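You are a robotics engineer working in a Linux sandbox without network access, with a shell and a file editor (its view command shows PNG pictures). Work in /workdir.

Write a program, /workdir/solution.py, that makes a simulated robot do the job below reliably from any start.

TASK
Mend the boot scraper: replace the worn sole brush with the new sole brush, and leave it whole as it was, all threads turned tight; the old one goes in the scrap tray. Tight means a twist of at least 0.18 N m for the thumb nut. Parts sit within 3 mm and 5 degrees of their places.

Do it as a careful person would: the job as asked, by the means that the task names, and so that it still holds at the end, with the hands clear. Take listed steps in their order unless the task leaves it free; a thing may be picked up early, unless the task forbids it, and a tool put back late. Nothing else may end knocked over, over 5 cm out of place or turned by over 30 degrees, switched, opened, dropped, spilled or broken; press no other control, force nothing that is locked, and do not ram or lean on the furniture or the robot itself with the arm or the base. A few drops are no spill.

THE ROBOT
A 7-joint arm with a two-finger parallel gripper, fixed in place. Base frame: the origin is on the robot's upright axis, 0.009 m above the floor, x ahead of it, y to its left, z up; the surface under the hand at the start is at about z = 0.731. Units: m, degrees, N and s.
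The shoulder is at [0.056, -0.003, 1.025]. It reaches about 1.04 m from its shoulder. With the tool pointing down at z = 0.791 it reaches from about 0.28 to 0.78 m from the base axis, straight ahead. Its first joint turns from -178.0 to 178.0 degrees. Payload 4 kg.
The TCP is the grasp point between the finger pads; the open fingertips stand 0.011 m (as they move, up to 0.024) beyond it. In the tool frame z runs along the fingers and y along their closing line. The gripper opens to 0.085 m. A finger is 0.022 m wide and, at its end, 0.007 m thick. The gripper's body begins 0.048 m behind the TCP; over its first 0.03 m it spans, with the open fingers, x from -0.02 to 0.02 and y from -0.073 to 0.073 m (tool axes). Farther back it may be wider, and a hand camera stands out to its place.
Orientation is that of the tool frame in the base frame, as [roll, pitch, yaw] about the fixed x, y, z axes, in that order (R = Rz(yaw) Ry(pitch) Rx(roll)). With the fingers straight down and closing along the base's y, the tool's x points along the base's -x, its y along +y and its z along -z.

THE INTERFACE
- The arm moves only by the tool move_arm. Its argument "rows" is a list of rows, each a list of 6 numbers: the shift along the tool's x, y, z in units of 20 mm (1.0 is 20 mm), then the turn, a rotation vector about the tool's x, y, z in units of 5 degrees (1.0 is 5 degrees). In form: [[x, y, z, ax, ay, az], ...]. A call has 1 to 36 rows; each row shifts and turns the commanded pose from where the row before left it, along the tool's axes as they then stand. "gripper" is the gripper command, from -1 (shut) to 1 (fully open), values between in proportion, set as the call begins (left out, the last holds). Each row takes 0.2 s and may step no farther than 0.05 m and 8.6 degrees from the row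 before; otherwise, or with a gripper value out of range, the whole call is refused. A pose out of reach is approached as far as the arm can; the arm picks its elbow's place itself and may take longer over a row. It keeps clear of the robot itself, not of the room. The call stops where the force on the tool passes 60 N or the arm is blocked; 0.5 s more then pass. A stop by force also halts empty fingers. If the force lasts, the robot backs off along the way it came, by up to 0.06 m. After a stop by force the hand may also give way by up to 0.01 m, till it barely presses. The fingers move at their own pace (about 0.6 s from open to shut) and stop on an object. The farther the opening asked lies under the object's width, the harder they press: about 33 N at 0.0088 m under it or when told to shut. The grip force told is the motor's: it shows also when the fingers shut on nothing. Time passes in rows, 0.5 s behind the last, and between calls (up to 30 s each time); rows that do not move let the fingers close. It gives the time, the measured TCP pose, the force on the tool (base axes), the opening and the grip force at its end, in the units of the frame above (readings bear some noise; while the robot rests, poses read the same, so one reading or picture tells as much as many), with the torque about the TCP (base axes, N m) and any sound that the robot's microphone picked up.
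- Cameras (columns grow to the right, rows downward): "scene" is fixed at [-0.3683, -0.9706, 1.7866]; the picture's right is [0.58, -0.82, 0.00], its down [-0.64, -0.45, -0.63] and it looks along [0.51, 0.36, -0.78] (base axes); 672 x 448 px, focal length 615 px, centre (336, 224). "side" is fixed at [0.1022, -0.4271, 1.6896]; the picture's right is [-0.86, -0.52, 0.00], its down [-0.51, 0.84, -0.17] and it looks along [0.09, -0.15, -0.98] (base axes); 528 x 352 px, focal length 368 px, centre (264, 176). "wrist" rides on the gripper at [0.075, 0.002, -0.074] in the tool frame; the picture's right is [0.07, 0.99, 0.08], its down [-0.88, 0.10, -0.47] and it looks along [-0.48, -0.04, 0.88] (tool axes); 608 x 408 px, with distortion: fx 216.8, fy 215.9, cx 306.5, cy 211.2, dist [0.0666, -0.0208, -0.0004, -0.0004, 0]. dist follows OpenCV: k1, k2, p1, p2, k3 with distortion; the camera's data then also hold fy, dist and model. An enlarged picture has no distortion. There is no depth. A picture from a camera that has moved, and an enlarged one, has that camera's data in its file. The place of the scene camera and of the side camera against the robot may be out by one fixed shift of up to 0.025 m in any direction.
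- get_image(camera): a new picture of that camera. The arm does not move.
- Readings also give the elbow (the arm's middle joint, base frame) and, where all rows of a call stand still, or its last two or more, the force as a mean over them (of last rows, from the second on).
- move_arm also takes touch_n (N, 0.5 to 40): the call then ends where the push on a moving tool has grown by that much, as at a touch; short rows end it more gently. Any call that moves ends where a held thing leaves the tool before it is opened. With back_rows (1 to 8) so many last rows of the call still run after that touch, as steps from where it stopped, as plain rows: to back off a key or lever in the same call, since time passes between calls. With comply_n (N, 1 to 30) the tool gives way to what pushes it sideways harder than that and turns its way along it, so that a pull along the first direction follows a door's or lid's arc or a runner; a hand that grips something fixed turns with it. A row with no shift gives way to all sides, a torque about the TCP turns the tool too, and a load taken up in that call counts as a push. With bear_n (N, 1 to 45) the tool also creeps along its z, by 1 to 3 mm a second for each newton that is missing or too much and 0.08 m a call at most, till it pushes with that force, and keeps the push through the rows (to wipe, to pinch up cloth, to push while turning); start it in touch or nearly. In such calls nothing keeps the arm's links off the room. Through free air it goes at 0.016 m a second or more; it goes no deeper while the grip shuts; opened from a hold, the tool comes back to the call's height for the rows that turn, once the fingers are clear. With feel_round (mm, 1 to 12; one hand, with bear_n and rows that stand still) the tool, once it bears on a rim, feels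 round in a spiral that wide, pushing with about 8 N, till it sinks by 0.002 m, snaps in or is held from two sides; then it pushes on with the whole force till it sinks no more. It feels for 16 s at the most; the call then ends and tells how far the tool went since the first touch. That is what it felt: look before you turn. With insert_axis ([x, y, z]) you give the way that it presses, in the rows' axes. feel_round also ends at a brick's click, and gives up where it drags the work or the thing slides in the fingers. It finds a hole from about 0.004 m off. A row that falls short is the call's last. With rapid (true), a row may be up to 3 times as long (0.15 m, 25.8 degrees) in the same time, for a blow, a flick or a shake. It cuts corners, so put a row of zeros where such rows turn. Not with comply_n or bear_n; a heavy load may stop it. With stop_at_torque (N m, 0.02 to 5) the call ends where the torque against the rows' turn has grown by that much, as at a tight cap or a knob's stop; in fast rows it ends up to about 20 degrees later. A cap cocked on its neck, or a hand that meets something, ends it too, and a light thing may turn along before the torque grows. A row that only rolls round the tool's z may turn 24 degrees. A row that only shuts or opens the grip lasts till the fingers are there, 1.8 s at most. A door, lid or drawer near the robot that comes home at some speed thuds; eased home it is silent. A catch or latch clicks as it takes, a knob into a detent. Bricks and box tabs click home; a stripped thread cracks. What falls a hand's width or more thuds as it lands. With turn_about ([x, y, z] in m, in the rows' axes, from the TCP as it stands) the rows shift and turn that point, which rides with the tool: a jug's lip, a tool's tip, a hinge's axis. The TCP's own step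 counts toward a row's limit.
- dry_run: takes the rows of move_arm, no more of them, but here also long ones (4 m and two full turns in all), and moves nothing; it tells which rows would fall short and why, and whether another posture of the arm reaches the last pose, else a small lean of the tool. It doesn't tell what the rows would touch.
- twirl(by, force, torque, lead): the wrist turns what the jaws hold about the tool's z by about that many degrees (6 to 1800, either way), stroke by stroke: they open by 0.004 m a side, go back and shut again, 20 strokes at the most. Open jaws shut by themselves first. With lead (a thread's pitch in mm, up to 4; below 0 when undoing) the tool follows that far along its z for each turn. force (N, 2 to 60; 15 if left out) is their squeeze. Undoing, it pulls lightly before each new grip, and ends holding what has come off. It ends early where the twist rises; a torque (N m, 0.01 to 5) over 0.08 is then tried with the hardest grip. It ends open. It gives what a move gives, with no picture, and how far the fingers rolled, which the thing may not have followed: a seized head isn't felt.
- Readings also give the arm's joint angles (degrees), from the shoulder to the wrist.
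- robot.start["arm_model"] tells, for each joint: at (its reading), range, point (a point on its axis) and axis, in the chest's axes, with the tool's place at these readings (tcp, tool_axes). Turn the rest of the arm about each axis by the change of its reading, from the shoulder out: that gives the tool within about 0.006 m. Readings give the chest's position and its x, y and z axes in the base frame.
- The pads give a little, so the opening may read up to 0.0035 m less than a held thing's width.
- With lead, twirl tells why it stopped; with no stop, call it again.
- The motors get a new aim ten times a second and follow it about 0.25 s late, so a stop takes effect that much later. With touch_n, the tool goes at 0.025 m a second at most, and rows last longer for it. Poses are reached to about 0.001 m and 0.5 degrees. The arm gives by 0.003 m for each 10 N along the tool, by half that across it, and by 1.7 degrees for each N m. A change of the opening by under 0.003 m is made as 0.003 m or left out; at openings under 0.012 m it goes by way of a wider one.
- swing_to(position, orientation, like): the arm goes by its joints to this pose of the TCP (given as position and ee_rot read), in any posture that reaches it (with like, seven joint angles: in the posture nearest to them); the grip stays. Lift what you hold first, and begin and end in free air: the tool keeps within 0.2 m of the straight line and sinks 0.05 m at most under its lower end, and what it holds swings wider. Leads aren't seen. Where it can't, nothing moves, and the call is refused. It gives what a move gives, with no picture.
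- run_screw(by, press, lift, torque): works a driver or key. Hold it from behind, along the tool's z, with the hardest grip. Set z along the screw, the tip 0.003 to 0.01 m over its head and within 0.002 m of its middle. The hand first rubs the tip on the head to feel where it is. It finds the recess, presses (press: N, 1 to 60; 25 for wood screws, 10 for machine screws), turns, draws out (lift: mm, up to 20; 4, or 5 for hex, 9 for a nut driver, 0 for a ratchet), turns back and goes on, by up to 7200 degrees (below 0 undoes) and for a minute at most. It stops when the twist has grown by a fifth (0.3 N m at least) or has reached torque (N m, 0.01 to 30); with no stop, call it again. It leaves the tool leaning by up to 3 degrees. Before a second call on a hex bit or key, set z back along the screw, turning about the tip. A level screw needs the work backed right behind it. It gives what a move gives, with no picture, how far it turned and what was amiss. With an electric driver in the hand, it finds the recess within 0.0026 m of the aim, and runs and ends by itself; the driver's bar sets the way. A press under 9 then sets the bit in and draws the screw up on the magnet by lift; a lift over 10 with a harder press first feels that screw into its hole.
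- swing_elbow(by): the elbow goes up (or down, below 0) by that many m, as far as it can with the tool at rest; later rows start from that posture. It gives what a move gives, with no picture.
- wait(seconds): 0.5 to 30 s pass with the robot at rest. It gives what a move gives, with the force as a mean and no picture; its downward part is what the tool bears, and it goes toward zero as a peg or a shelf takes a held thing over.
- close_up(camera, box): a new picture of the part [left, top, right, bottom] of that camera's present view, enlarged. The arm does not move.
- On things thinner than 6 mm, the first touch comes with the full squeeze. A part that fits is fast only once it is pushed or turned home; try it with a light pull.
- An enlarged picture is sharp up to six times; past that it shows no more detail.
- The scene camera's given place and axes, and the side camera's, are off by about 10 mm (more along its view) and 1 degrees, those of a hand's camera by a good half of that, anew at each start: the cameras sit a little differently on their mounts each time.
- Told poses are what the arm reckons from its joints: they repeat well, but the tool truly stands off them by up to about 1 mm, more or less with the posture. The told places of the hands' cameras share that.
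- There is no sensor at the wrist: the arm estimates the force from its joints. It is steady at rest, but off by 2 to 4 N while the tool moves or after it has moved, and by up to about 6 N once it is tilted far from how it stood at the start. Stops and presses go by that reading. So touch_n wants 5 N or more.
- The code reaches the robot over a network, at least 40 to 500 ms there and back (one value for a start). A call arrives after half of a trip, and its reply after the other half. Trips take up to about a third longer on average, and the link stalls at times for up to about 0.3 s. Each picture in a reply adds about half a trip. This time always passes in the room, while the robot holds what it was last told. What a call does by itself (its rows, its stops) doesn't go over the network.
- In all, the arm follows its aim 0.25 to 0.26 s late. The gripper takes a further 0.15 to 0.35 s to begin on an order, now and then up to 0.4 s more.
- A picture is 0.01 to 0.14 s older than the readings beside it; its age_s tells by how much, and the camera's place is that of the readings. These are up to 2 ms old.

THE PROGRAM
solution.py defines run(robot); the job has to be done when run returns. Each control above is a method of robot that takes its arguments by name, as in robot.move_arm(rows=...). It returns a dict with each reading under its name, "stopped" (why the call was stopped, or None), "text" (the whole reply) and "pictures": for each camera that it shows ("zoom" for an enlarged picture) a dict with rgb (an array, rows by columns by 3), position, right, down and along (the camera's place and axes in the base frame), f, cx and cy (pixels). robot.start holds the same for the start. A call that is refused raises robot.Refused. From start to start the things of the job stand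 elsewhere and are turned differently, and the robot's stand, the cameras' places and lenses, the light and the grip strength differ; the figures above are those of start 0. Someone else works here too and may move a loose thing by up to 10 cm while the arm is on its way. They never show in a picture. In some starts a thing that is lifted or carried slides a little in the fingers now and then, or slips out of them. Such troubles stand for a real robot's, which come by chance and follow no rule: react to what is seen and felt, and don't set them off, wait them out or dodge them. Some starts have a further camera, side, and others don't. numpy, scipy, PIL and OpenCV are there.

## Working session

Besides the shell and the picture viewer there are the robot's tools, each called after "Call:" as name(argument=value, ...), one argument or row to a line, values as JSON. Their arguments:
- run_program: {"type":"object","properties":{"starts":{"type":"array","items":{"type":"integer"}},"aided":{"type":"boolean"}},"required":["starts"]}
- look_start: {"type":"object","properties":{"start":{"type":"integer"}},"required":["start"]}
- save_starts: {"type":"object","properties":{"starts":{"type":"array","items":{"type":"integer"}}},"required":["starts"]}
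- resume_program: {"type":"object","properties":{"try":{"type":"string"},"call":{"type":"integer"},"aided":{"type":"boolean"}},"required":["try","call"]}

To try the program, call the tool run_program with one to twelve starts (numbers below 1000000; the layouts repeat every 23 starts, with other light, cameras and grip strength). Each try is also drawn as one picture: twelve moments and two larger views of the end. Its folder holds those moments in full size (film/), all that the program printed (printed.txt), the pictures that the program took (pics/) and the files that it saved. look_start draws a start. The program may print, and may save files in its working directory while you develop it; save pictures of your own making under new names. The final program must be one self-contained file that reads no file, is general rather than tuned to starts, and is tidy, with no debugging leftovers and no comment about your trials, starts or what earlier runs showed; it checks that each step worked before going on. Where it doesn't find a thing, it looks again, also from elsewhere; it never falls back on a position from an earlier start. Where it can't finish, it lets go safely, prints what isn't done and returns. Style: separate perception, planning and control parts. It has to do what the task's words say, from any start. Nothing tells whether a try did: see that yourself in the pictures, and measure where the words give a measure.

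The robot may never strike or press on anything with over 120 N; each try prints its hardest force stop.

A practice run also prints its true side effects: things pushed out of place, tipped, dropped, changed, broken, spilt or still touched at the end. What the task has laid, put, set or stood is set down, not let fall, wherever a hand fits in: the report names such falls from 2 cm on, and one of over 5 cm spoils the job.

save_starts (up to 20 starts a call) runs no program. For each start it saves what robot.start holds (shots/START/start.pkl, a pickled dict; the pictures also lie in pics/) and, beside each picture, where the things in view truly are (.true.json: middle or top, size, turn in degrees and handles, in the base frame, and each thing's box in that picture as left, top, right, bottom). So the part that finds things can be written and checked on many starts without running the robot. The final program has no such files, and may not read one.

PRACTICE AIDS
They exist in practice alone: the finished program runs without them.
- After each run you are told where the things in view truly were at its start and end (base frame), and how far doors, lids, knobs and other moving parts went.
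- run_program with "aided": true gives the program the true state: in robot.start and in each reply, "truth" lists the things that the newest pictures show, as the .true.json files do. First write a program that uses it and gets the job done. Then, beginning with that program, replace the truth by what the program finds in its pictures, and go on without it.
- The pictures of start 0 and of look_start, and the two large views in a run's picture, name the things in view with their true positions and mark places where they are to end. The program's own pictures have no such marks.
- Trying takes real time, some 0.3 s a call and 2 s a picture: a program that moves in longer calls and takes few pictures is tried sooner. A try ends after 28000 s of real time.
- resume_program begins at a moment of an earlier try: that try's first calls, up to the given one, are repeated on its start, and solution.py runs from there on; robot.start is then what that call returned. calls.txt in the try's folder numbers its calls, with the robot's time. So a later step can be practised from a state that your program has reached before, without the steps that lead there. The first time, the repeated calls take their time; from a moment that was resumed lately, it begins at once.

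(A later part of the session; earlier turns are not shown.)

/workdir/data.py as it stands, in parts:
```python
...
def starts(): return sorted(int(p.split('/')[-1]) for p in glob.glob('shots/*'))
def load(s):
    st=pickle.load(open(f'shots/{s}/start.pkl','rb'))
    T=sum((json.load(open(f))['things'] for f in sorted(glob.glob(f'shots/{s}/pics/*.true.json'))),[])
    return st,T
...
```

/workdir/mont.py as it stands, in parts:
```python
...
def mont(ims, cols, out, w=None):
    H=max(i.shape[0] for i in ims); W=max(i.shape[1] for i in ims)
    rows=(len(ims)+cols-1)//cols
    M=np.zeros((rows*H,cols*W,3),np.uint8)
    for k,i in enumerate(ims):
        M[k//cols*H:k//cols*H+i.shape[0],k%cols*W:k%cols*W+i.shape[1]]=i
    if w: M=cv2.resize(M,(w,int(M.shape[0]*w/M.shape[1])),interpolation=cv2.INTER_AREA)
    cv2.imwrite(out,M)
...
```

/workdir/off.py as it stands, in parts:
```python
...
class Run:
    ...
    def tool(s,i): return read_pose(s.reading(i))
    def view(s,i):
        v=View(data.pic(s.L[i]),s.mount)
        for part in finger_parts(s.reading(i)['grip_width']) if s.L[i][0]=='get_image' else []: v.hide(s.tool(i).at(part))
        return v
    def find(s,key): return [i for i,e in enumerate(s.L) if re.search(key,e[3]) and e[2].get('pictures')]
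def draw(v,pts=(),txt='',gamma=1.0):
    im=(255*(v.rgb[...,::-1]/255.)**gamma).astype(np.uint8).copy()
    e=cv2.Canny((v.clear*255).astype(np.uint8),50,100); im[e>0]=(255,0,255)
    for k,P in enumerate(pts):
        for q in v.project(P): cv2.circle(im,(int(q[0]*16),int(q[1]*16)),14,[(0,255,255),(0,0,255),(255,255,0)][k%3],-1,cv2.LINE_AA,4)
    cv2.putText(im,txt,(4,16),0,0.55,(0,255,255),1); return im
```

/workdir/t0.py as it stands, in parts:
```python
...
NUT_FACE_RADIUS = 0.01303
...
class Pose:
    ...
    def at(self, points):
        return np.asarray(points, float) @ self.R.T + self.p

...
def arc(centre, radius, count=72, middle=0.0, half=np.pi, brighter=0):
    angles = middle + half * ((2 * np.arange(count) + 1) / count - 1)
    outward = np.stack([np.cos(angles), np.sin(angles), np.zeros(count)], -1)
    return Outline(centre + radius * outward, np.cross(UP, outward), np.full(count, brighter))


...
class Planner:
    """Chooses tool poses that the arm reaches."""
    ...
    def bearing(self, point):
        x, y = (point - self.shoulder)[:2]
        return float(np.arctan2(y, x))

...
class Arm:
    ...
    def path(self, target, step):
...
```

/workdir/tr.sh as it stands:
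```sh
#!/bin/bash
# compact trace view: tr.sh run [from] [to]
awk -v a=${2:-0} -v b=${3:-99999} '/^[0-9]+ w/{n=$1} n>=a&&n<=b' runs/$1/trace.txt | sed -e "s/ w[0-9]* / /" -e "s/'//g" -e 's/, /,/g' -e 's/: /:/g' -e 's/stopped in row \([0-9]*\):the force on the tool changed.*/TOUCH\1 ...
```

Call:
run_program(
  starts=[10,19,11,0,1,12,14,18,2,5,6,8],
  aided=true,
)

```text
start 10: the program ran to its end; ended at 503 s after 132 calls; force stops 0; side effects: none; picture: runs/016_start10/film.png
truly, at the start (base frame, m): boot scraper middle [0.514, -0.496, 0.776], turned -72.0 degrees; new sole brush middle [0.472, -0.733, 0.75], turned -88.0 degrees; thumb nut middle [0.425, -0.525, 0.765], turned 143.0 degrees; thumb nut middle [0.604, -0.468, 0.765], turned 104.0 degrees; worn sole brush middle [0.514, -0.496, 0.758], turned -72.0 degrees; scrap tray top [0.562, -0.262, 0.734], turned -116.0 degrees
truly, at the end (base frame, m): boot scraper middle [0.514, -0.496, 0.776], turned -72.0 degrees; new sole brush middle [0.449, -0.694, 0.75], turned -88.0 degrees; thumb nut middle [0.406, -0.463, 0.747], turned 155.0 degrees; thumb nut middle [0.581, -0.406, 0.747], turned -88.0 degrees; worn sole brush middle [0.563, -0.263, 0.754], turned -115.0 degrees; scrap tray top [0.562, -0.262, 0.734], turned -116.0 degrees; felt filter middle [0.334, -0.888, 0.739], turned -128.0 degrees; drip cup middle [0.417, -0.838, 0.738], turned -138.0 degrees; nozzle middle [0.557, -0.8, 0.766], turned -144.0 degrees
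dev exit
wall 472 s, 133 calls

start 19: the program ran to its end; ended at 700 s after 123 calls; force stops 0; side effects: none; picture: runs/016_start19/film.png
truly, at the start (base frame, m): boot scraper middle [0.275, -0.59, 0.792], turned -125.0 degrees; new sole brush middle [0.198, -0.761, 0.765], turned -136.0 degrees; thumb nut middle [0.196, -0.535, 0.779], turned -125.0 degrees; thumb nut middle [0.354, -0.644, 0.779], turned 17.0 degrees; worn sole brush middle [0.275, -0.59, 0.773], turned -125.0 degrees; scrap tray top [0.418, -0.43, 0.748], turned -113.0 degrees; scrap tray middle [0.418, -0.43, 0.758], turned -113.0 degrees
truly, at the end (base frame, m): boot scraper middle [0.275, -0.59, 0.792], turned -125.0 degrees; new sole brush middle [0.198, -0.761, 0.765], turned -136.0 degrees; thumb nut middle [0.234, -0.481, 0.762], turned 89.0 degrees; thumb nut middle [0.391, -0.589, 0.762], turned 155.0 degrees; worn sole brush middle [0.275, -0.59, 0.773], turned -125.0 degrees; scrap tray top [0.418, -0.43, 0.748], turned -113.0 degrees; leaflet middle [0.55, -0.753, 0.87], turned -117.0 degrees; scrap tray middle [0.418, -0.43, 0.758], turned -113.0 degrees; nozzle middle [0.11, -0.889, 0.783], turned -116.0 degrees; air tube middle [0.157, -0.968, 0.82], turned -151.0 degrees; drip cup middle [0.03, -0.87, 0.754], turned -128.0 degrees
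Could not take off the far thumb nut: the thumb nut is not square in the fingers.
Could not take off the far thumb nut: the thumb nut is not where it should be.
Could not take off the far thumb nut: the thumb nut is not where it should be.
Could not take off the far thumb nut: the thumb nut is not where it should be.
Could not take off the far thumb nut: the thumb nut is not where it should be.
Could not take off the far thumb nut: the thumb nut is not where it should be.
Not done: take off the far thumb nut; lay the worn brush in the scrap tray; seat the new brush on the studs; screw the far thumb nut tight; screw the near thumb nut tight; leave the scraper where it stood.
wall 657 s, 124 calls

start 11: the program ran to its end; ended at 716 s after 219 calls; force stops 0; side effects: none; picture: runs/016_start11/film.png
truly, at the start (base frame, m): boot scraper middle [0.152, -0.566, 0.794], turned -135.0 degrees; new sole brush middle [0.033, -0.75, 0.768], turned -155.0 degrees; thumb nut middle [0.085, -0.5, 0.782], turned 129.0 degrees; thumb nut middle [0.22, -0.633, 0.781], turned -135.0 degrees; worn sole brush middle [0.152, -0.566, 0.775], turned -135.0 degrees; scrap tray top [0.287, -0.447, 0.751], turned -128.0 degrees; scrap tray middle [0.287, -0.447, 0.761], turned -128.0 degrees; long stud middle [0.424, -0.131, 0.77], turned -158.0 degrees; cricket shoe middle [0.596, -0.215, 0.845], turned -135.0 degrees; short stud middle [0.465, -0.114, 0.768], turned -158.0 degrees
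truly, at the end (base frame, m): boot scraper middle [0.154, -0.564, 0.794], turned -134.0 degrees; new sole brush middle [0.155, -0.565, 0.775], turned -134.0 degrees; thumb nut middle [0.131, -0.452, 0.764], turned 156.0 degrees; thumb nut middle [0.223, -0.63, 0.786], turned 30.0 degrees; worn sole brush middle [0.288, -0.448, 0.772], turned -128.0 degrees; scrap tray top [0.287, -0.447, 0.751], turned -128.0 degrees; scrap tray middle [0.287, -0.447, 0.761], turned -128.0 degrees; leaflet middle [0.323, -0.828, 0.876], turned -128.0 degrees; nozzle middle [-0.011, -0.879, 0.782], turned -89.0 degrees
Could not screw the far thumb nut tight: the arm did not get to its pose (out of reach).
Could not screw the far thumb nut tight: the thumb nut is not where it should be.
Could not screw the far thumb nut tight: the thumb nut is not where it should be.
Could not screw the far thumb nut tight: the thumb nut is not where it should be.
Could not screw the far thumb nut tight: the thumb nut is not where it should be.
Could not screw the far thumb nut tight: the thumb nut is not where it should be.
Not done: screw the far thumb nut tight; screw the near thumb nut tight; leave the scraper where it stood.
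wall 680 s, 220 calls

start 0: the program ran to its end; ended at 742 s after 209 calls; force stops 0; side effects: none; picture: runs/016_start0/film.png
truly, at the start (base frame, m): boot scraper middle [0.25, -0.543, 0.779], turned -135.0 degrees; new sole brush middle [0.142, -0.757, 0.752], turned 45.0 degrees; thumb nut middle [0.179, -0.474, 0.766], turned -135.0 degrees; thumb nut middle [0.32, -0.612, 0.768], turned -117.0 degrees; worn sole brush middle [0.25, -0.543, 0.76], turned -135.0 degrees; scrap tray top [0.361, -0.362, 0.735], turned -131.0 degrees; scrap tray middle [0.361, -0.362, 0.745], turned -131.0 degrees; long stud middle [0.469, -0.134, 0.754], turned -146.0 degrees; short stud middle [0.506, -0.109, 0.752], turned -146.0 degrees
truly, at the end (base frame, m): boot scraper middle [0.25, -0.542, 0.779], turned -134.0 degrees; new sole brush middle [0.25, -0.543, 0.76], turned 46.0 degrees; thumb nut middle [0.23, -0.427, 0.749], turned -94.0 degrees; thumb nut middle [0.32, -0.611, 0.773], turned -118.0 degrees; worn sole brush middle [0.362, -0.363, 0.756], turned -131.0 degrees; scrap tray top [0.361, -0.362, 0.735], turned -131.0 degrees; leaflet middle [0.521, -0.729, 0.859], turned -119.0 degrees; scrap tray middle [0.361, -0.362, 0.745], turned -131.0 degrees; nozzle middle [0.036, -0.791, 0.77], turned -77.0 degrees; long stud middle [0.469, -0.134, 0.754], turned -146.0 degrees
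Could not screw the far thumb nut tight: the arm did not get to its pose (out of reach).
Could not screw the far thumb nut tight: the thumb nut is not where it should be.
Could not screw the far thumb nut tight: the thumb nut is not where it should be.
Could not screw the far thumb nut tight: the thumb nut is not where it should be.
Could not screw the far thumb nut tight: the thumb nut is not where it should be.
Could not screw the far thumb nut tight: the thumb nut is not where it should be.
Not done: screw the far thumb nut tight; screw the near thumb nut tight; leave the scraper where it stood.
wall 688 s, 210 calls

start 1: the program ran to its end; ended at 726 s after 208 calls; force stops 0; side effects: none; picture: runs/016_start1/film.png
truly, at the start (base frame, m): boot scraper middle [0.23, -0.543, 0.779], turned -128.0 degrees; new sole brush middle [0.143, -0.673, 0.753], turned -120.0 degrees; thumb nut middle [0.155, -0.484, 0.766], turned -2.0 degrees; thumb nut middle [0.305, -0.601, 0.767], turned 173.0 degrees; worn sole brush middle [0.23, -0.543, 0.76], turned -128.0 degrees; scrap tray top [0.356, -0.379, 0.736], turned -119.0 degrees; scrap tray middle [0.356, -0.379, 0.746], turned -119.0 degrees; long stud middle [0.475, -0.147, 0.756], turned -107.0 degrees; short stud middle [0.488, -0.104, 0.753], turned -107.0 degrees; cricket shoe middle [0.646, -0.138, 0.831], turned -127.0 degrees
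truly, at the end (base frame, m): boot scraper middle [0.23, -0.542, 0.779], turned -128.0 degrees; new sole brush middle [0.229, -0.543, 0.76], turned -128.0 degrees; thumb nut middle [0.195, -0.433, 0.749], turned -143.0 degrees; thumb nut middle [0.305, -0.6, 0.773], turned -4.0 degrees; worn sole brush middle [0.355, -0.38, 0.757], turned -119.0 degrees; scrap tray top [0.356, -0.379, 0.736], turned -119.0 degrees; nozzle middle [0.14, -0.839, 0.77], turned -93.0 degrees; leaflet middle [0.548, -0.648, 0.87], turned -136.0 degrees; scrap tray middle [0.356, -0.379, 0.746], turned -119.0 degrees; air tube middle [0.158, -0.962, 0.808], turned -128.0 degrees; drip cup middle [0.008, -0.873, 0.741], turned -156.0 degrees; felt filter middle [-0.11, -0.84, 0.742], turned -77.0 degrees
Could not screw the far thumb nut tight: the arm did not get to its pose (out of reach).
Could not screw the far thumb nut tight: the thumb nut is not where it should be.
Could not screw the far thumb nut tight: the thumb nut is not where it should be.
Could not screw the far thumb nut tight: the thumb nut is not where it should be.
Could not screw the far thumb nut tight: the thumb nut is not where it should be.
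Could not screw the far thumb nut tight: the thumb nut is not where it should be.
Not done: screw the far thumb nut tight; screw the near thumb nut tight; leave the scraper where it stood.
wall 686 s, 209 calls

start 12: the program ran to its end; ended at 136 s after 90 calls; force stops 0; side effects: none; picture: runs/016_start12/film.png
truly, at the start (base frame, m): boot scraper middle [0.197, -0.65, 0.781], turned -139.0 degrees; new sole brush middle [-0.015, -0.709, 0.753], turned -128.0 degrees; thumb nut middle [0.131, -0.575, 0.767], turned -139.0 degrees; thumb nut middle [0.263, -0.725, 0.769], turned -67.0 degrees; worn sole brush middle [0.197, -0.65, 0.761], turned -139.0 degrees; scrap tray top [0.329, -0.508, 0.736], turned -136.0 degrees; scrap tray middle [0.329, -0.508, 0.745], turned -136.0 degrees; long stud middle [0.506, -0.329, 0.755], turned -121.0 degrees; short stud middle [0.529, -0.29, 0.752], turned -121.0 degrees
truly, at the end (base frame, m): boot scraper middle [0.197, -0.65, 0.781], turned -139.0 degrees; new sole brush middle [-0.015, -0.709, 0.753], turned -128.0 degrees; thumb nut middle [0.131, -0.575, 0.767], turned -139.0 degrees; thumb nut middle [0.263, -0.725, 0.769], turned -67.0 degrees; worn sole brush middle [0.197, -0.65, 0.761], turned -139.0 degrees; scrap tray top [0.329, -0.508, 0.736], turned -136.0 degrees; scrap tray middle [0.329, -0.508, 0.745], turned -136.0 degrees; nozzle middle [-0.067, -0.892, 0.766], turned -168.0 degrees; leaflet middle [0.362, -0.917, 0.855], turned -149.0 degrees; drip cup middle [-0.239, -0.794, 0.741], turned -86.0 degrees; long stud middle [0.506, -0.329, 0.755], turned -121.0 degrees
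Could not bring the scraper within reach: the stud was not seen.
Could not bring the scraper within reach: the stud was not seen.
Could not bring the scraper within reach: the stud was not seen.
Could not bring the scraper within reach: the stud was not seen.
Could not bring the scraper within reach: the stud was not seen.
Could not bring the scraper within reach: the stud was not seen.
Not done: bring the scraper within reach; take off the near thumb nut; take off the far thumb nut; lay the worn brush in the scrap tray; seat the new brush on the studs; screw the far thumb nut tight; screw the near thumb nut tight; leave the scraper where it stood.
wall 88 s, 91 calls

start 14: the program ran to its end; ended at 41 s after 32 calls; force stops 0; side effects: none; picture: runs/016_start14/film.png
truly, at the start (base frame, m): boot scraper middle [0.524, -0.42, 0.789], turned -121.0 degrees; new sole brush middle [0.403, -0.606, 0.761], turned -86.0 degrees; thumb nut middle [0.438, -0.367, 0.777], turned 63.0 degrees; thumb nut middle [0.61, -0.472, 0.777], turned -6.0 degrees; worn sole brush middle [0.524, -0.42, 0.769], turned -121.0 degrees; scrap tray top [0.547, -0.22, 0.744], turned -120.0 degrees; long stud middle [0.565, 0.022, 0.763], turned -86.0 degrees; short stud middle [0.562, 0.067, 0.76], turned -86.0 degrees; short stud middle [0.559, 0.111, 0.76], turned -86.0 degrees; stud holder middle [0.559, 0.111, 0.748], turned -86.0 degrees; long stud middle [0.556, 0.156, 0.763], turned -86.0 degrees; cricket shoe middle [0.701, 0.121, 0.838], turned -103.0 degrees
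truly, at the end (base frame, m): boot scraper middle [0.524, -0.42, 0.789], turned -121.0 degrees; new sole brush middle [0.403, -0.606, 0.761], turned -86.0 degrees; thumb nut middle [0.438, -0.367, 0.777], turned 63.0 degrees; thumb nut middle [0.61, -0.472, 0.777], turned -6.0 degrees; worn sole brush middle [0.524, -0.42, 0.769], turned -121.0 degrees; scrap tray top [0.547, -0.22, 0.744], turned -120.0 degrees; scrap tray middle [0.547, -0.22, 0.754], turned -120.0 degrees
Could not find the things: the arm did not get to its pose (out of reach).
Could not find the things: the arm did not get to its pose (out of reach).
Could not find the things: the arm did not get to its pose (out of reach).
Could not find the things: the arm did not get to its pose (out of reach).
Could not find the things: the arm did not get to its pose (out of reach).
Could not find the things: the arm did not get to its pose (out of reach).
Not done: find the things; bring the scraper within reach; take off the near thumb nut; take off the far thumb nut; lay the worn brush in the scrap tray; seat the new brush on the studs; screw the far thumb nut tight; screw the near thumb nut tight; leave the scraper where it stood.
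wall 25 s, 33 calls

start 18: the program ran to its end; ended at 119 s after 90 calls; force stops 0; side effects: none; picture: runs/016_start18/film.png
truly, at the start (base frame, m): boot scraper middle [0.537, -0.429, 0.792], turned -95.0 degrees; new sole brush middle [0.417, -0.615, 0.766], turned -88.0 degrees; thumb nut middle [0.442, -0.421, 0.779], turned -95.0 degrees; thumb nut middle [0.631, -0.437, 0.779], turned -95.0 degrees; worn sole brush middle [0.537, -0.429, 0.773], turned -95.0 degrees; scrap tray top [0.492, -0.225, 0.749], turned -96.0 degrees; scrap tray middle [0.492, -0.225, 0.758], turned -96.0 degrees; long stud middle [0.442, 0.005, 0.768], turned -69.0 degrees; short stud middle [0.426, 0.047, 0.766], turned -69.0 degrees
truly, at the end (base frame, m): boot scraper middle [0.537, -0.429, 0.792], turned -95.0 degrees; new sole brush middle [0.417, -0.615, 0.766], turned -88.0 degrees; thumb nut middle [0.442, -0.421, 0.779], turned -95.0 degrees; thumb nut middle [0.631, -0.437, 0.779], turned -95.0 degrees; worn sole brush middle [0.537, -0.429, 0.773], turned -95.0 degrees; scrap tray middle [0.492, -0.225, 0.758], turned -96.0 degrees; leaflet middle [0.787, -0.494, 0.877], turned -92.0 degrees; nozzle middle [0.483, -0.762, 0.78], turned -59.0 degrees; air tube middle [0.528, -0.827, 0.82], turned -93.0 degrees; long stud middle [0.442, 0.005, 0.768], turned -69.0 degrees; drip cup middle [0.45, -0.848, 0.753], turned -54.0 degrees
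Could not bring the scraper within reach: the stud was not seen.
Could not bring the scraper within reach: the stud was not seen.
Could not bring the scraper within reach: the stud was not seen.
Could not bring the scraper within reach: the stud was not seen.
Could not bring the scraper within reach: the stud was not seen.
Could not bring the scraper within reach: the stud was not seen.
Not done: bring the scraper within reach; take off the near thumb nut; take off the far thumb nut; lay the worn brush in the scrap tray; seat the new brush on the studs; screw the far thumb nut tight; screw the near thumb nut tight; leave the scraper where it stood.
wall 82 s, 91 calls

start 2: the program ran to its end; ended at 352 s after 100 calls; force stops 0; side effects: none; picture: runs/016_start2/film.png
truly, at the start (base frame, m): boot scraper middle [0.23, -0.567, 0.79], turned -148.0 degrees; new sole brush middle [0.064, -0.688, 0.763], turned -145.0 degrees; thumb nut middle [0.178, -0.483, 0.777], turned 4.0 degrees; thumb nut middle [0.282, -0.651, 0.778], turned -7.0 degrees; worn sole brush middle [0.23, -0.567, 0.77], turned -148.0 degrees; scrap tray top [0.398, -0.459, 0.745], turned -148.0 degrees
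truly, at the end (base frame, m): boot scraper middle [0.23, -0.567, 0.79], turned -148.0 degrees; new sole brush middle [0.064, -0.688, 0.763], turned -145.0 degrees; thumb nut middle [0.238, -0.449, 0.759], turned 50.0 degrees; thumb nut middle [0.282, -0.651, 0.778], turned -7.0 degrees; worn sole brush middle [0.23, -0.567, 0.77], turned -148.0 degrees; scrap tray top [0.398, -0.459, 0.745], turned -148.0 degrees; scrap tray middle [0.398, -0.459, 0.755], turned -148.0 degrees; drip cup middle [-0.02, -0.827, 0.75], turned 170.0 degrees; nozzle middle [0.043, -0.881, 0.777], turned -97.0 degrees; leaflet middle [0.378, -0.889, 0.866], turned -155.0 degrees; long stud middle [0.53, -0.224, 0.764], turned -136.0 degrees
Could not take off the near thumb nut: the thumb nut is not square in the fingers.
Could not take off the near thumb nut: the thumb nut is not where it should be.
Could not take off the near thumb nut: the thumb nut is not where it should be.
Could not take off the near thumb nut: the thumb nut is not where it should be.
Could not take off the near thumb nut: the thumb nut is not where it should be.
Could not take off the near thumb nut: the thumb nut is not where it should be.
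Not done: take off the near thumb nut; take off the far thumb nut; lay the worn brush in the scrap tray; seat the new brush on the studs; screw the far thumb nut tight; screw the near thumb nut tight; leave the scraper where it stood.
wall 322 s, 101 calls

start 5: the program ran to its end; ended at 500 s after 111 calls; force stops 0; side effects: none; picture: runs/016_start5/film.png
truly, at the start (base frame, m): boot scraper middle [0.214, -0.565, 0.791], turned -140.0 degrees; new sole brush middle [0.023, -0.686, 0.763], turned -161.0 degrees; thumb nut middle [0.149, -0.488, 0.778], turned 15.0 degrees; thumb nut middle [0.279, -0.642, 0.778], turned -153.0 degrees; worn sole brush middle [0.214, -0.565, 0.771], turned -140.0 degrees; scrap tray top [0.354, -0.444, 0.745], turned -135.0 degrees
truly, at the end (base frame, m): boot scraper middle [0.214, -0.565, 0.791], turned -140.0 degrees; new sole brush middle [0.023, -0.686, 0.763], turned -161.0 degrees; thumb nut middle [0.203, -0.445, 0.759], turned -116.0 degrees; thumb nut middle [0.224, -0.686, 0.759], turned 68.0 degrees; worn sole brush middle [0.353, -0.444, 0.767], turned -135.0 degrees; scrap tray top [0.354, -0.444, 0.745], turned -135.0 degrees; scrap tray middle [0.354, -0.444, 0.755], turned -135.0 degrees
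Could not lay the worn brush in the scrap tray: the scrap tray is not where it was.
dev exit
wall 492 s, 112 calls

start 6: the program ran to its end; ended at 539 s after 109 calls; force stops 0; side effects: none; picture: runs/016_start6/film.png
truly, at the start (base frame, m): boot scraper middle [0.5, -0.368, 0.797], turned -109.0 degrees; new sole brush middle [0.489, -0.587, 0.769], turned 81.0 degrees; thumb nut middle [0.404, -0.335, 0.785], turned -114.0 degrees; thumb nut middle [0.596, -0.402, 0.784], turned -161.0 degrees; worn sole brush middle [0.5, -0.368, 0.777], turned -109.0 degrees; scrap tray top [0.532, -0.157, 0.751], turned -97.0 degrees; scrap tray middle [0.532, -0.157, 0.761], turned -97.0 degrees; long stud middle [0.457, 0.135, 0.77], turned -112.0 degrees; cricket shoe middle [0.637, 0.178, 0.845], turned -98.0 degrees; short stud middle [0.474, 0.177, 0.768], turned -112.0 degrees
truly, at the end (base frame, m): boot scraper middle [0.5, -0.368, 0.797], turned -109.0 degrees; new sole brush middle [0.489, -0.587, 0.769], turned 81.0 degrees; thumb nut middle [0.428, -0.269, 0.765], turned -80.0 degrees; thumb nut middle [0.572, -0.468, 0.765], turned 68.0 degrees; worn sole brush middle [0.532, -0.158, 0.773], turned -97.0 degrees; scrap tray top [0.532, -0.157, 0.751], turned -97.0 degrees; scrap tray middle [0.532, -0.157, 0.761], turned -97.0 degrees
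Could not lay the worn brush in the scrap tray: the scrap tray is not where it was.
dev exit
wall 542 s, 110 calls

start 8: the program ran to its end; ended at 703 s after 207 calls; force stops 0; side effects: none; picture: runs/016_start8/film.png
truly, at the start (base frame, m): boot scraper middle [0.154, -0.596, 0.783], turned -123.0 degrees; new sole brush middle [0.056, -0.791, 0.756], turned -129.0 degrees; thumb nut middle [0.07, -0.541, 0.771], turned 133.0 degrees; thumb nut middle [0.238, -0.65, 0.772], turned 120.0 degrees; worn sole brush middle [0.154, -0.596, 0.764], turned -123.0 degrees; scrap tray top [0.321, -0.461, 0.738], turned -140.0 degrees
truly, at the end (base frame, m): boot scraper middle [0.154, -0.594, 0.783], turned -122.0 degrees; new sole brush middle [0.154, -0.594, 0.764], turned -122.0 degrees; thumb nut middle [0.107, -0.483, 0.752], turned -4.0 degrees; thumb nut middle [0.239, -0.647, 0.776], turned 115.0 degrees; worn sole brush middle [0.321, -0.463, 0.76], turned -140.0 degrees; scrap tray top [0.321, -0.461, 0.738], turned -140.0 degrees; leaflet middle [0.419, -0.833, 0.873], turned -140.0 degrees; scrap tray middle [0.321, -0.461, 0.748], turned -140.0 degrees; nozzle middle [-0.012, -0.916, 0.773], turned -168.0 degrees; drip cup middle [-0.079, -0.848, 0.742], turned 177.0 degrees; air tube middle [0.019, -1.022, 0.809], turned -107.0 degrees
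Could not screw the far thumb nut tight: the arm did not get to its pose (out of reach).
Could not screw the far thumb nut tight: the thumb nut is not where it should be.
Could not screw the far thumb nut tight: the thumb nut is not where it should be.
Could not screw the far thumb nut tight: the thumb nut is not where it should be.
Could not screw the far thumb nut tight: the thumb nut is not where it should be.
Could not screw the far thumb nut tight: the thumb nut is not where it should be.
Not done: screw the far thumb nut tight; screw the near thumb nut tight; leave the scraper where it stood.
wall 633 s, 208 calls
```

```bash
cd /workdir && for s in 11 0 1 8; do echo "-- $s"; grep -E '^## (on stud|sank|pulled)' runs/016_start$s/trace.txt | cut -c1-60| tr '\n' ' '; echo; done; n=$(grep -n '## on stud' runs/016_start0/trace.txt | head -1 | cut -d: -f1); ./tr.sh 016_start0 148 166 | grep -v TRUE; echo; J=1 W=260 ./tr.sh 016_start14 0 9 | grep -v TRUE
```

```text
-- 11
## on stud -0.001 [-0.0002, -0.0003, -0.001] ## sank 0.0001 ## pulled 0.0034 None ## on stud -0.0027 [0.0, 0.0011, -0.0027] ## sank 0.0012 ## pulled 0.0 None 
-- 0
## on stud -0.0013 [-0.0, -0.0011, -0.0013] ## sank 0.0014 ## pulled 0.0 None 
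-- 1
## on stud -0.0018 [0.0004, -0.0002, -0.0018] ## sank 0.0009 ## pulled 0.0 None 
-- 8
## on stud -0.0019 [-0.0001, -0.0, -0.0019] ## sank 0.0012 ## pulled 0.0 None 
148 held_nut/zoom
## held nut P[0.0007,-0.0002,0.0275] r[180.0,-0.1,0.0]
149 <genexpr>/start_nut/rise/send {rows:8} t638.9 [0.3677,-0.5622,0.818] [-180.0,-0.1,-76.5] F[-1.2,1.4,2.0] w0.0276 g32.6 
150 <genexpr>/start_nut/send {rows:8} t641.2 [0.3199,-0.6265,0.818] [-180.0,-0.1,-76.5] F[-1.2,-0.3,1.3] w0.0276 g32.7 
151 <genexpr>/start_nut/send {rows:25} t647.0 [0.3203,-0.6257,0.8179] [179.8,0.0,83.3] F[-0.3,1.1,0.2] w0.0276 g32.7 
152 <genexpr>/start_nut/stud_tip/zoom
## stud tip [0.3212,-0.6136,0.7649] [0.3204,-0.6118,0.7649]
153 <genexpr>/start_nut/send {rows:6} t649.3 [0.3207,-0.6122,0.7995] [-179.8,-0.4,83.3] F[-0.2,0.6,0.9] w0.0276 g32.8 
154 <genexpr>/start_nut/held_nut/zoom
## held nut P[0.0006,-0.0003,0.0276] r[180.0,-0.12,0.0]
155 <genexpr>/start_nut/touch_down/send {rows:17,touch_n:6} t652.6 [0.3207,-0.6127,0.792] [-179.9,-0.3,83.3] F[-0.5,0.2,0.9] w0.0276 g32.9 TOUCH10
## on stud -0.0013 [-0.0,-0.0011,-0.0013]
156 <genexpr>/start_nut/held_nut/zoom
## held nut P[0.0006,-0.0,0.0274] r[180.0,-0.42,0.0]
157 <genexpr>/start_nut/press_and_turn/send {rows:3,bear_n:5} t654.4 [0.3207,-0.6127,0.792] [-179.9,-0.2,83.3] F[-0.58,-1.19,3.3] w0.0276 g32.4 
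158 <genexpr>/start_nut/press_and_turn/send {rows:33,bear_n:5,stop_at_torque:0.4} t663.6 [0.3213,-0.6122,0.7906] [179.8,0.1,142.9] F[-1.5,-0.4,3.7] w0.0276 g32.5 
## sank 0.0014
159 <genexpr>/start_nut/send {rows:13,touch_n:9} t666.9 [0.3213,-0.6121,0.7906] [179.8,0.1,143.0] F[-0.2,-2.8,-2.4] w0.0276 g32.6 
## pulled 0.0 None
160 <genexpr>/start_nut/rise/send {rows:5} t668.7 [0.3199,-0.6083,0.8047] [179.7,-0.6,142.9] F[0.5,3.4,-14.5] w0.0276 g32.6 
Could not screw the far thumb nut tight:the arm did not get to its pose (out of reach).
161 settle {rows:1} t669.6 [0.3198,-0.6086,0.8048] [179.7,-0.6,142.9] F[0.37,3.43,-14.53] w0.0276 g32.7 
162 send {rows:30,touch_n:6} t672.9 [0.3215,-0.6118,0.7906] [179.5,0.0,143.0] F[0.7,2.3,0.3] w0.0276 g32.5 TOUCH13
163 release/set_opening {rows:1,gripper:-0.068} t674.3 [0.3207,-0.6116,0.7905] [180.0,-0.2,143.0] F[0.17,1.32,0.79] w0.0396 g0.2 
164 release/send {rows:7} t676.4 [0.3204,-0.6122,0.8309] [180.0,-0.2,143.0] F[-0.3,-0.3,0.7] w0.0396 g0.0 
165 draw_scraper_in/check_plate/fly/travel/rise/send {rows:2} t677.6 [0.3209,-0.6119,0.8804] [-179.9,-0.2,143.1] F[0.5,-0.3,0.1] w0.0396 g0.1 
166 draw_scraper_in/check_plate/fly/travel/send {rows:24} t683.2 [0.2219,-0.5003,0.9045] [179.7,-19.9,-70.6] F[0.2,-0.6,0.3] w0.0396 g0.0 

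1 plate_from_afar
2 search/fly/travel/send {rows:22} t5.5 [0.4607,-0.351,1.0635] [179.7,-20.0,-44.9] F[-0.8,-0.3,1.0] M[-0.18,-0.1,-0.03] w0.0851 g0.0 j[-175,-44,-86,85,-57,81,40]  EXTRA [out of reach,approached as far as the arm can:row 21 (row 21:joint 1 at its end (1 is at t
3 search/look
## search boot scraper P[0.8962,-0.5014,0.74] r[0.0,0.0,47.0] 0.2914
4 search/fly/travel/send {rows:9} t7.9 [0.5314,-0.2936,1.064] [179.5,-20.0,-13.2] F[-0.3,-1.5,0.7] M[-0.14,0.0,0.03] w0.0851 g0.2 j[-175,-43,-92,80,-61,86,63]  EXTRA [out of reach,approached as far as the arm can:row 6 (row 6:joint 1 at its end (1 is at the sh
Could not find the things:the arm did not get to its pose (out of reach).
5 settle {rows:1} t8.8 [0.5312,-0.2937,1.0641] [179.6,-20.0,-13.3] F[-0.32,-1.43,0.92] M[-0.16,-0.03,0.03] w0.0851 g0.0 j[-175,-43,-92,80,-61,86,63] 
6 release/set_opening {rows:1,gripper:1.0} t9.8 [0.5312,-0.2937,1.064] [179.6,-20.0,-13.3] F[-0.3,-1.42,0.89] M[-0.15,-0.01,0.03] w0.0851 g0.2 j[-175,-43,-92,80,-61,86,63] 
7 release/send {rows:6} t11.7 [0.5177,-0.2907,1.1026] [179.6,-20.0,-13.3] F[1.6,-0.8,-0.2] M[-0.17,0.27,-0.09] w0.0851 g0.1 j[-175,-40,-90,76,-58,90,61] 
8 plate_from_afar
9 search/fly/travel/send {rows:8} t14.6 [0.4371,-0.3556,1.0628] [-179.9,-20.2,-51.0] F[-1.2,-0.3,2.1] M[-0.09,-0.06,0.1] w0.0851 g0.1 j[-175,-46,-80,88,-59,83,39] 
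Could not find the things:the arm did not get to its pose (out of reach).
```

```bash
cd /workdir && grep -h '^## tray' runs/016_start*/trace.txt | awk '{print $NF}' | tr '\n' ' '; cat > /tmp/v.py <<'EOF'
import sys; sys.path.insert(0,'/workdir')
from off import *
ims=[]
for r in ('016_start19','016_start2'):
    R=Run(r); i=R.find('held_nut')[-1]
    v=R.view(i); T=R.tool(i); g=T.at([0,0,.009])
    ims.append(draw(v,[arc(g,R.scale*NUT_FACE_RADIUS,40).points],r,.6))
for r in ('016_start5','016_start6'):
    R=Run(r); i=R.find('scrap_worn_brush/look_past')[-1]
    ims.append(draw(R.view(i),[],r,.8))
mont.mont(ims,2,'v/a.png')
EOF
python3 /tmp/v.py
```

```text
0.6372 0.8505 0.6939 0.5806 0.8562 0.8521 0.6658 0.7454 0.4594 0.4733 0.7311 0.8474 
```

View /workdir/v/a.png

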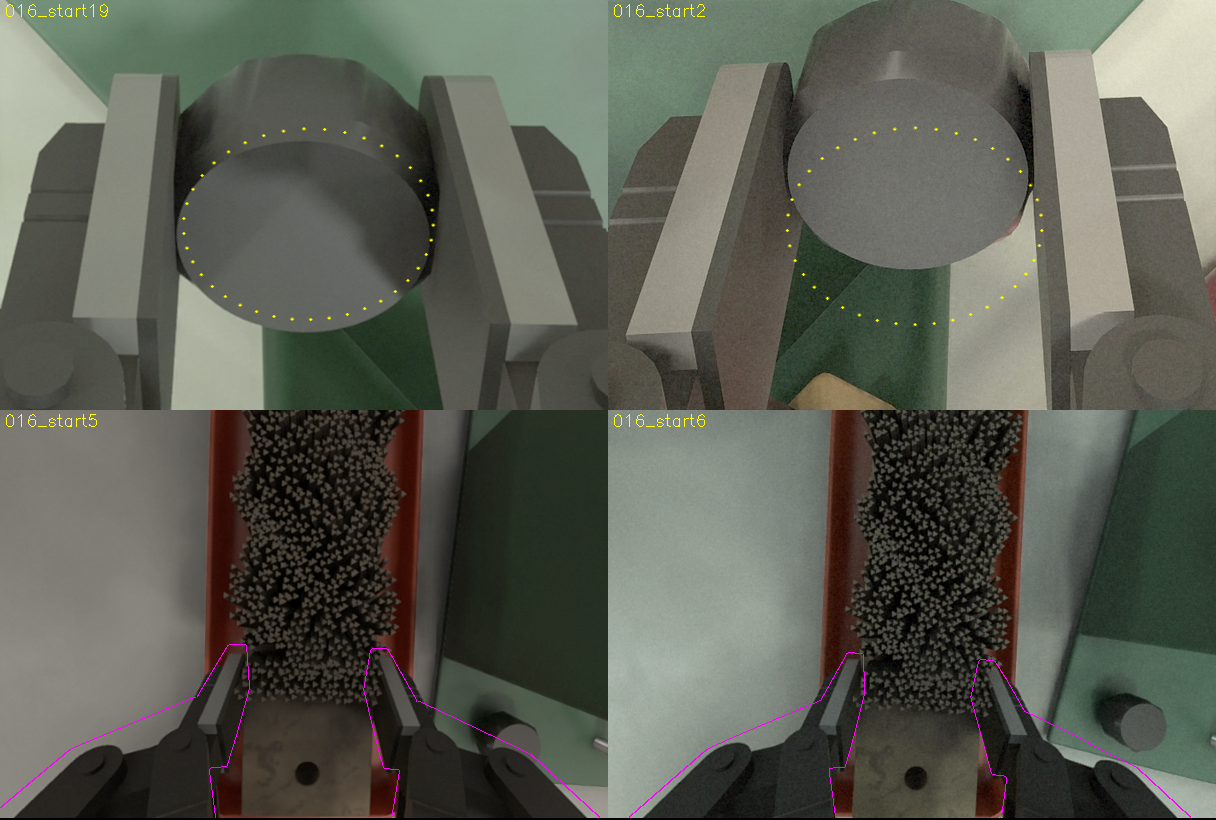

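```bash
cd /workdir && export OMP_NUM_THREADS=1 OPENBLAS_NUM_THREADS=1; cat > /tmp/v.py <<'EOF'
import sys; sys.path.insert(0,'/workdir')
from off import *
for s in data.starts():
    st,T=data.load(s)
    if s<23 or s%23 in(14,): 
        pl=Planner(st); c=data.get(T,'boot scraper')[0]['centre']
        print(s,np.round(st['joint angles']).astype(int),np.round(st['position'],2),np.round(st['ee_rot']),'bear %.0f %.0f'%(np.degrees(pl.bearing(np.array(st['position']))),np.degrees(pl.bearing(np.array(c)))))
print(st['arm_model']['range'])
L=data.log('runs/016_start14')
mont.mont([data.pic(L[1])['rgb'][...,::-1],data.pic(L[3])['rgb'][...,::-1]],2,'v/a.png')
EOF
python3 /tmp/v.py; for s in 0 1; do grep 'TRUE new sole' runs/016_start$s/trace.txt | head -3; done; cat t5.py
```

```text
0 [ -56   18    4   91   -1   71 -120] [ 0.28 -0.36  1.01] [-180.    0. -180.] bear -59 -71
1 [ -30   14   24   79   -6   88 -126] [ 0.34 -0.31  1.11] [-180.    0. -180.] bear -47 -73
2 [-113   12    0   89    0   79  -66] [-0.1  -0.36  1.06] [ 180.    0. -180.] bear -113 -73
3 [-98   9   1  82   0  89 -82] [ 0.01 -0.38  1.13] [-180.    0. -180.] bear -98 -69
4 [-83  24  22  80  -9  78 -75] [ 0.   -0.47  1.04] [180.   0. 180.] bear -97 -68
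5 [-119   13    0   88    0   79  -61] [-0.14 -0.35  1.06] [180.   0. 180.] bear -119 -75
6 [  -4   13   18   87   -4   81 -158] [ 0.44 -0.12  1.08] [ 180.    0. -180.] bear -18 -40
7 [  -6   13   28   78   -6   90 -146] [ 0.42 -0.19  1.13] [180.   0. 180.] bear -27 -73
8 [-97  24  18  78  -7  79 -65] [-0.09 -0.45  1.04] [-180.    0. -180.] bear -109 -81
9 [ -46   14    2   81    0   84 -132] [ 0.34 -0.31  1.09] [-180.    0.  180.] bear -47 -83
10 [ -46   16   23   79   -6   86 -111] [ 0.26 -0.38  1.1 ] [180.  -0. 180.] bear -63 -48
11 [ -61   17    2   86    0   77 -117] [ 0.26 -0.38  1.05] [-180.    0. -180.] bear -62 -81
12 [ -72   19    1   88    0   73 -107] [ 0.19 -0.42  1.02] [-180.    0.  180.] bear -72 -78
13 [ 77  17  -2  89   1  73 101] [0.14 0.42 1.03] [180.   0. 180.] bear 79 61
14 [-116  -26  -74   91  -25   96 -139] [ 0.38 -0.02  1.12] [180.   0. 180.] bear -4 -42
15 [ 44  20  -2  85   1  75 133] [0.37 0.32 1.03] [-180.    0.  180.] bear 46 34
16 [ -70   13    0   81    0   86 -110] [ 0.2  -0.39  1.1 ] [ 180.    0. -180.] bear -70 -41
17 [ -48   15    2   86   -1   79 -130] [ 0.33 -0.32  1.06] [-180.    0. -180.] bear -50 -37
18 [ -14   13   25   79   -6   89 -141] [ 0.4  -0.22  1.12] [-180.    0. -180.] bear -33 -42
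19 [ -80   18    0   80    0   81 -100] [ 0.13 -0.44  1.07] [180.   0. 180.] bear -80 -70
20 [ 56  17  -4  83   1  81 120] [0.28 0.37 1.07] [180.   0. 180.] bear 59 49
21 [ 76  19   0  76   0  84 105] [0.17 0.44 1.08] [ 180.   -0. -180.] bear 76 60
22 [ -72    6    1   92    0   82 -106] [ 0.16 -0.34  1.09] [ 180.    0. -180.] bear -73 -37
[[-175.0, 175.0], [-126.0, 126.0], [-175.0, 175.0], [2.0, 145.0], [-175.0, 175.0], [-117.0, 117.0], [-175.0, 175.0]]
   TRUE new sole brush [0.142, -0.757, 0.752] y45.0 t0 [0.731, 0.774]
   TRUE new sole brush [0.142, -0.757, 0.752] y45.0 t0 [0.731, 0.774]
   TRUE new sole brush [0.142, -0.757, 0.752] y45.0 t0 [0.731, 0.774]
   TRUE new sole brush [0.143, -0.673, 0.753] y-120.0 t0 [0.733, 0.773]
   TRUE new sole brush [0.143, -0.673, 0.753] y-120.0 t0 [0.733, 0.773]
   TRUE new sole brush [0.143, -0.673, 0.753] y-120.0 t0 [0.733, 0.773]
from off import *; import t0
ims=[]
fe=t0.fit_edges
def spy(*a):
    r=fe(*a); spy.last=r[1][0].mean(); return r
t0.fit_edges=spy
for d in sorted(glob.glob('runs/009_*')):
    R=Run(d)
    for i in R.find('held_nut'):
        tool=R.tool(i); o=''
        for k in (1,.7,.5,.35):
            p=dict(data.pic(R.L[i])); p['rgb']=cv2.resize(p['rgb'],None,fx=k,fy=k,interpolation=cv2.INTER_AREA)
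            for a in('f','cx','cy'): p[a]=p[a]*k
            p.pop('fy',None)
            v=View(p,R.mount); n=find_held_nut(v,tool,tool.at([0,0,.009]),R.scale)
            o+=' | %.2f %s'%(spy.last,n and (np.round((tool.inverse*n).p*1000,1),round(np.degrees((tool.inverse*n).R[0,2]),1).item()))
        print(d,i,o)
```

View /workdir/v/a.png

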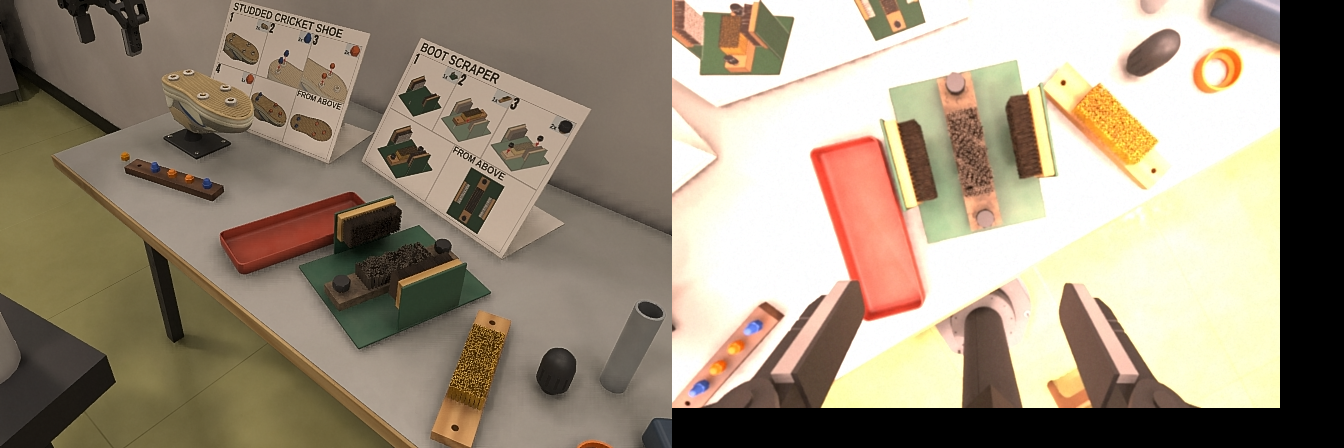

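```bash
cd /workdir && export OMP_NUM_THREADS=1 OPENBLAS_NUM_THREADS=1; cat > /tmp/v.py <<'EOF'
import sys; sys.path.insert(0,'/workdir')
from off import *
L=data.log('runs/016_start14')
for i,e in enumerate(L):
    for k,p in (e[2].get('pictures') or {}).items():
        if k!='scene': print(i,k,p['rgb'].mean().round(),np.percentile(p['rgb'].reshape(-1,3),80,axis=0))
for d in sorted(glob.glob('runs/016_*')+glob.glob('runs/008_*')):
    L=data.log(d); w=[e[2]['pictures']['wrist']['rgb'] for e in L if 'wrist' in (e[2].get('pictures') or {})]
    print(d,[(int(x.mean()),int(np.percentile(x,90))) for x in w[:4]])
print([(s,int(data.load(s)[0]['pictures']['wrist']['rgb'].mean()),int(np.percentile(data.load(s)[0]['pictures']['wrist']['rgb'],97))) for s in data.starts()])
mont.mont([cv2.resize(data.load(s)[0]['pictures']['wrist']['rgb'][...,::-1],None,fx=.33,fy=.33) for s in range(23)],6,'v/a.png')
EOF
python3 /tmp/v.py
```

```text
0 wrist 214.0 [255. 255. 253.]
0 side 116.0 [150. 157. 137.]
3 wrist 210.0 [255. 255. 254.]
runs/008_start0 [(86, 152), (97, 156), (103, 166), (102, 176)]
runs/008_start10 [(122, 193), (126, 191), (124, 197), (126, 208)]
runs/008_start12 [(102, 173), (110, 165), (128, 191), (113, 192)]
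runs/008_start17 [(120, 183), (123, 190), (117, 183), (115, 186)]
runs/008_start2 [(120, 191), (141, 210), (120, 191), (128, 213)]
runs/008_start20 [(98, 156), (103, 160), (85, 133), (93, 160)]
runs/008_start21 [(78, 132), (76, 118), (82, 129), (68, 122)]
runs/008_start5 [(87, 132), (82, 132), (80, 129), (75, 132)]
runs/008_start6 [(96, 148), (84, 127), (86, 142), (81, 138)]
runs/008_start7 [(98, 155), (110, 174), (111, 180), (94, 163)]
runs/008_start8 [(90, 148), (101, 159), (93, 152), (95, 162)]
runs/008_start9 [(116, 181), (103, 162), (105, 167), (106, 178)]
runs/016_start0 [(86, 152), (100, 160), (104, 167), (92, 148)]
runs/016_start1 [(110, 176), (111, 173), (108, 168), (123, 191)]
runs/016_start10 [(122, 193), (139, 211), (131, 199), (136, 207)]
runs/016_start11 [(75, 121), (97, 146), (84, 127), (89, 135)]
runs/016_start12 [(102, 173), (122, 181), (121, 181), (122, 182)]
runs/016_start14 [(214, 255), (210, 255)]
runs/016_start18 [(98, 147), (92, 138), (101, 151), (93, 141)]
runs/016_start19 [(94, 150), (110, 168), (112, 171), (106, 163)]
runs/016_start2 [(120, 191), (142, 211), (144, 214), (134, 199)]
runs/016_start5 [(87, 132), (82, 132), (89, 141), (91, 144)]
runs/016_start6 [(96, 148), (91, 137), (89, 135), (87, 132)]
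runs/016_start8 [(90, 148), (106, 166), (103, 161), (89, 140)]
[(0, 86, 166), (1, 110, 194), (2, 120, 214), (3, 82, 154), (4, 91, 168), (5, 87, 148), (6, 96, 160), (7, 98, 176), (8, 90, 166), (9, 116, 216), (10, 122, 216), (11, 75, 139), (12, 102, 197), (13, 88, 166), (14, 214, 255), (15, 100, 183), (16, 117, 213), (17, 120, 210), (18, 98, 164), (19, 94, 161), (20, 98, 178), (21, 78, 149), (22, 101, 178), (23, 129, 237), (30, 121, 220), (33, 103, 176), (35, 82, 151), (46, 98, 167), (53, 100, 183), (56, 111, 199), (58, 97, 170), (101, 106, 191), (202, 96, 167), (303, 118, 235), (404, 91, 174), (505, 89, 147), (606, 96, 165), (707, 104, 177), (808, 113, 197), (909, 87, 147), (1010, 81, 145), (2011, 112, 182), (3012, 95, 156)]
```

View /workdir/v/a.png

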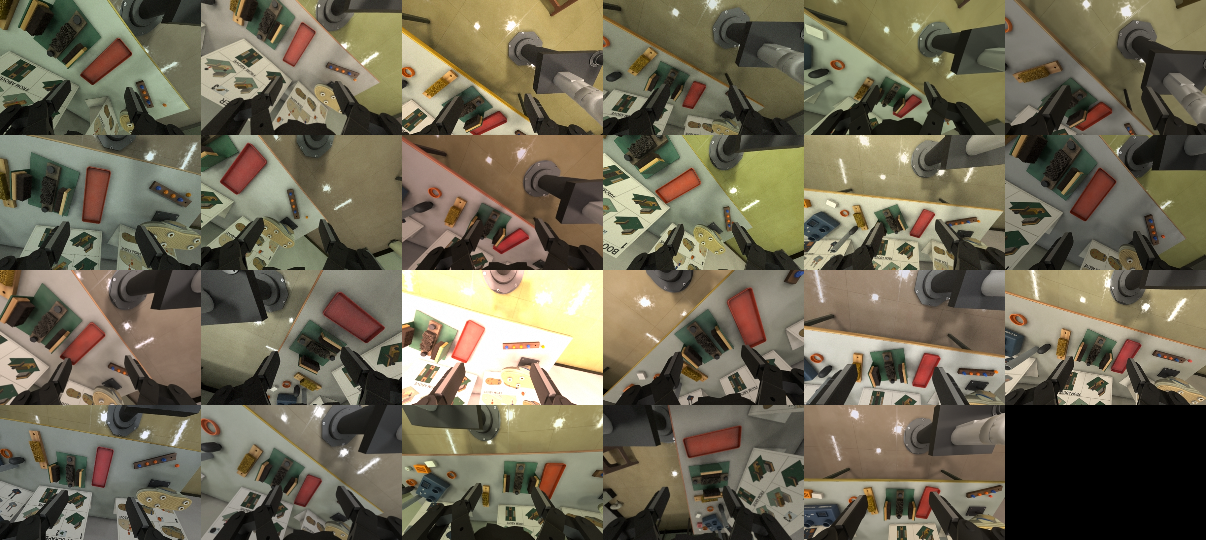

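Call:
save_starts(
  starts=[37,60,83,106],
)

```text
shots/37: start.pkl, pics/000_scene.true.json, pics/000_wrist.true.json, pics/000_side.true.json
shots/60: start.pkl, pics/000_scene.true.json, pics/000_wrist.true.json, pics/000_side.true.json
shots/83: start.pkl, pics/000_scene.true.json, pics/000_wrist.true.json, pics/000_side.true.json
shots/106: start.pkl, pics/000_scene.true.json, pics/000_wrist.true.json, pics/000_side.true.json
```

```bash
cd /workdir && export OMP_NUM_THREADS=1 OPENBLAS_NUM_THREADS=1; cat > /tmp/v.py <<'EOF'
import sys; sys.path.insert(0,'/workdir')
from off import *
for s in (14,37,60,83,106): print(s,data.load(s)[0]['joint angles'])
mont.mont([cv2.resize(data.load(s)[0]['pictures']['wrist']['rgb'][...,::-1],None,fx=.5,fy=.5) for s in (37,60,83,106)],4,'v/a.png')
EOF
python3 /tmp/v.py
```

```text
14 [-115.9, -26.3, -73.8, 90.8, -25.4, 96.4, -139.2]
37 [-0.7, 13.1, 33.3, 81.3, -7.1, 87.7, -146.5]
60 [124.6, -42.9, 80.9, 97.1, 42.4, 90.9, 133.9]
83 [-53.3, 18.1, 21.1, 76.9, -6.4, 86.2, -106.1]
106 [-35.4, 22.1, -62.0, 85.3, 19.5, 84.2, 153.4]
```

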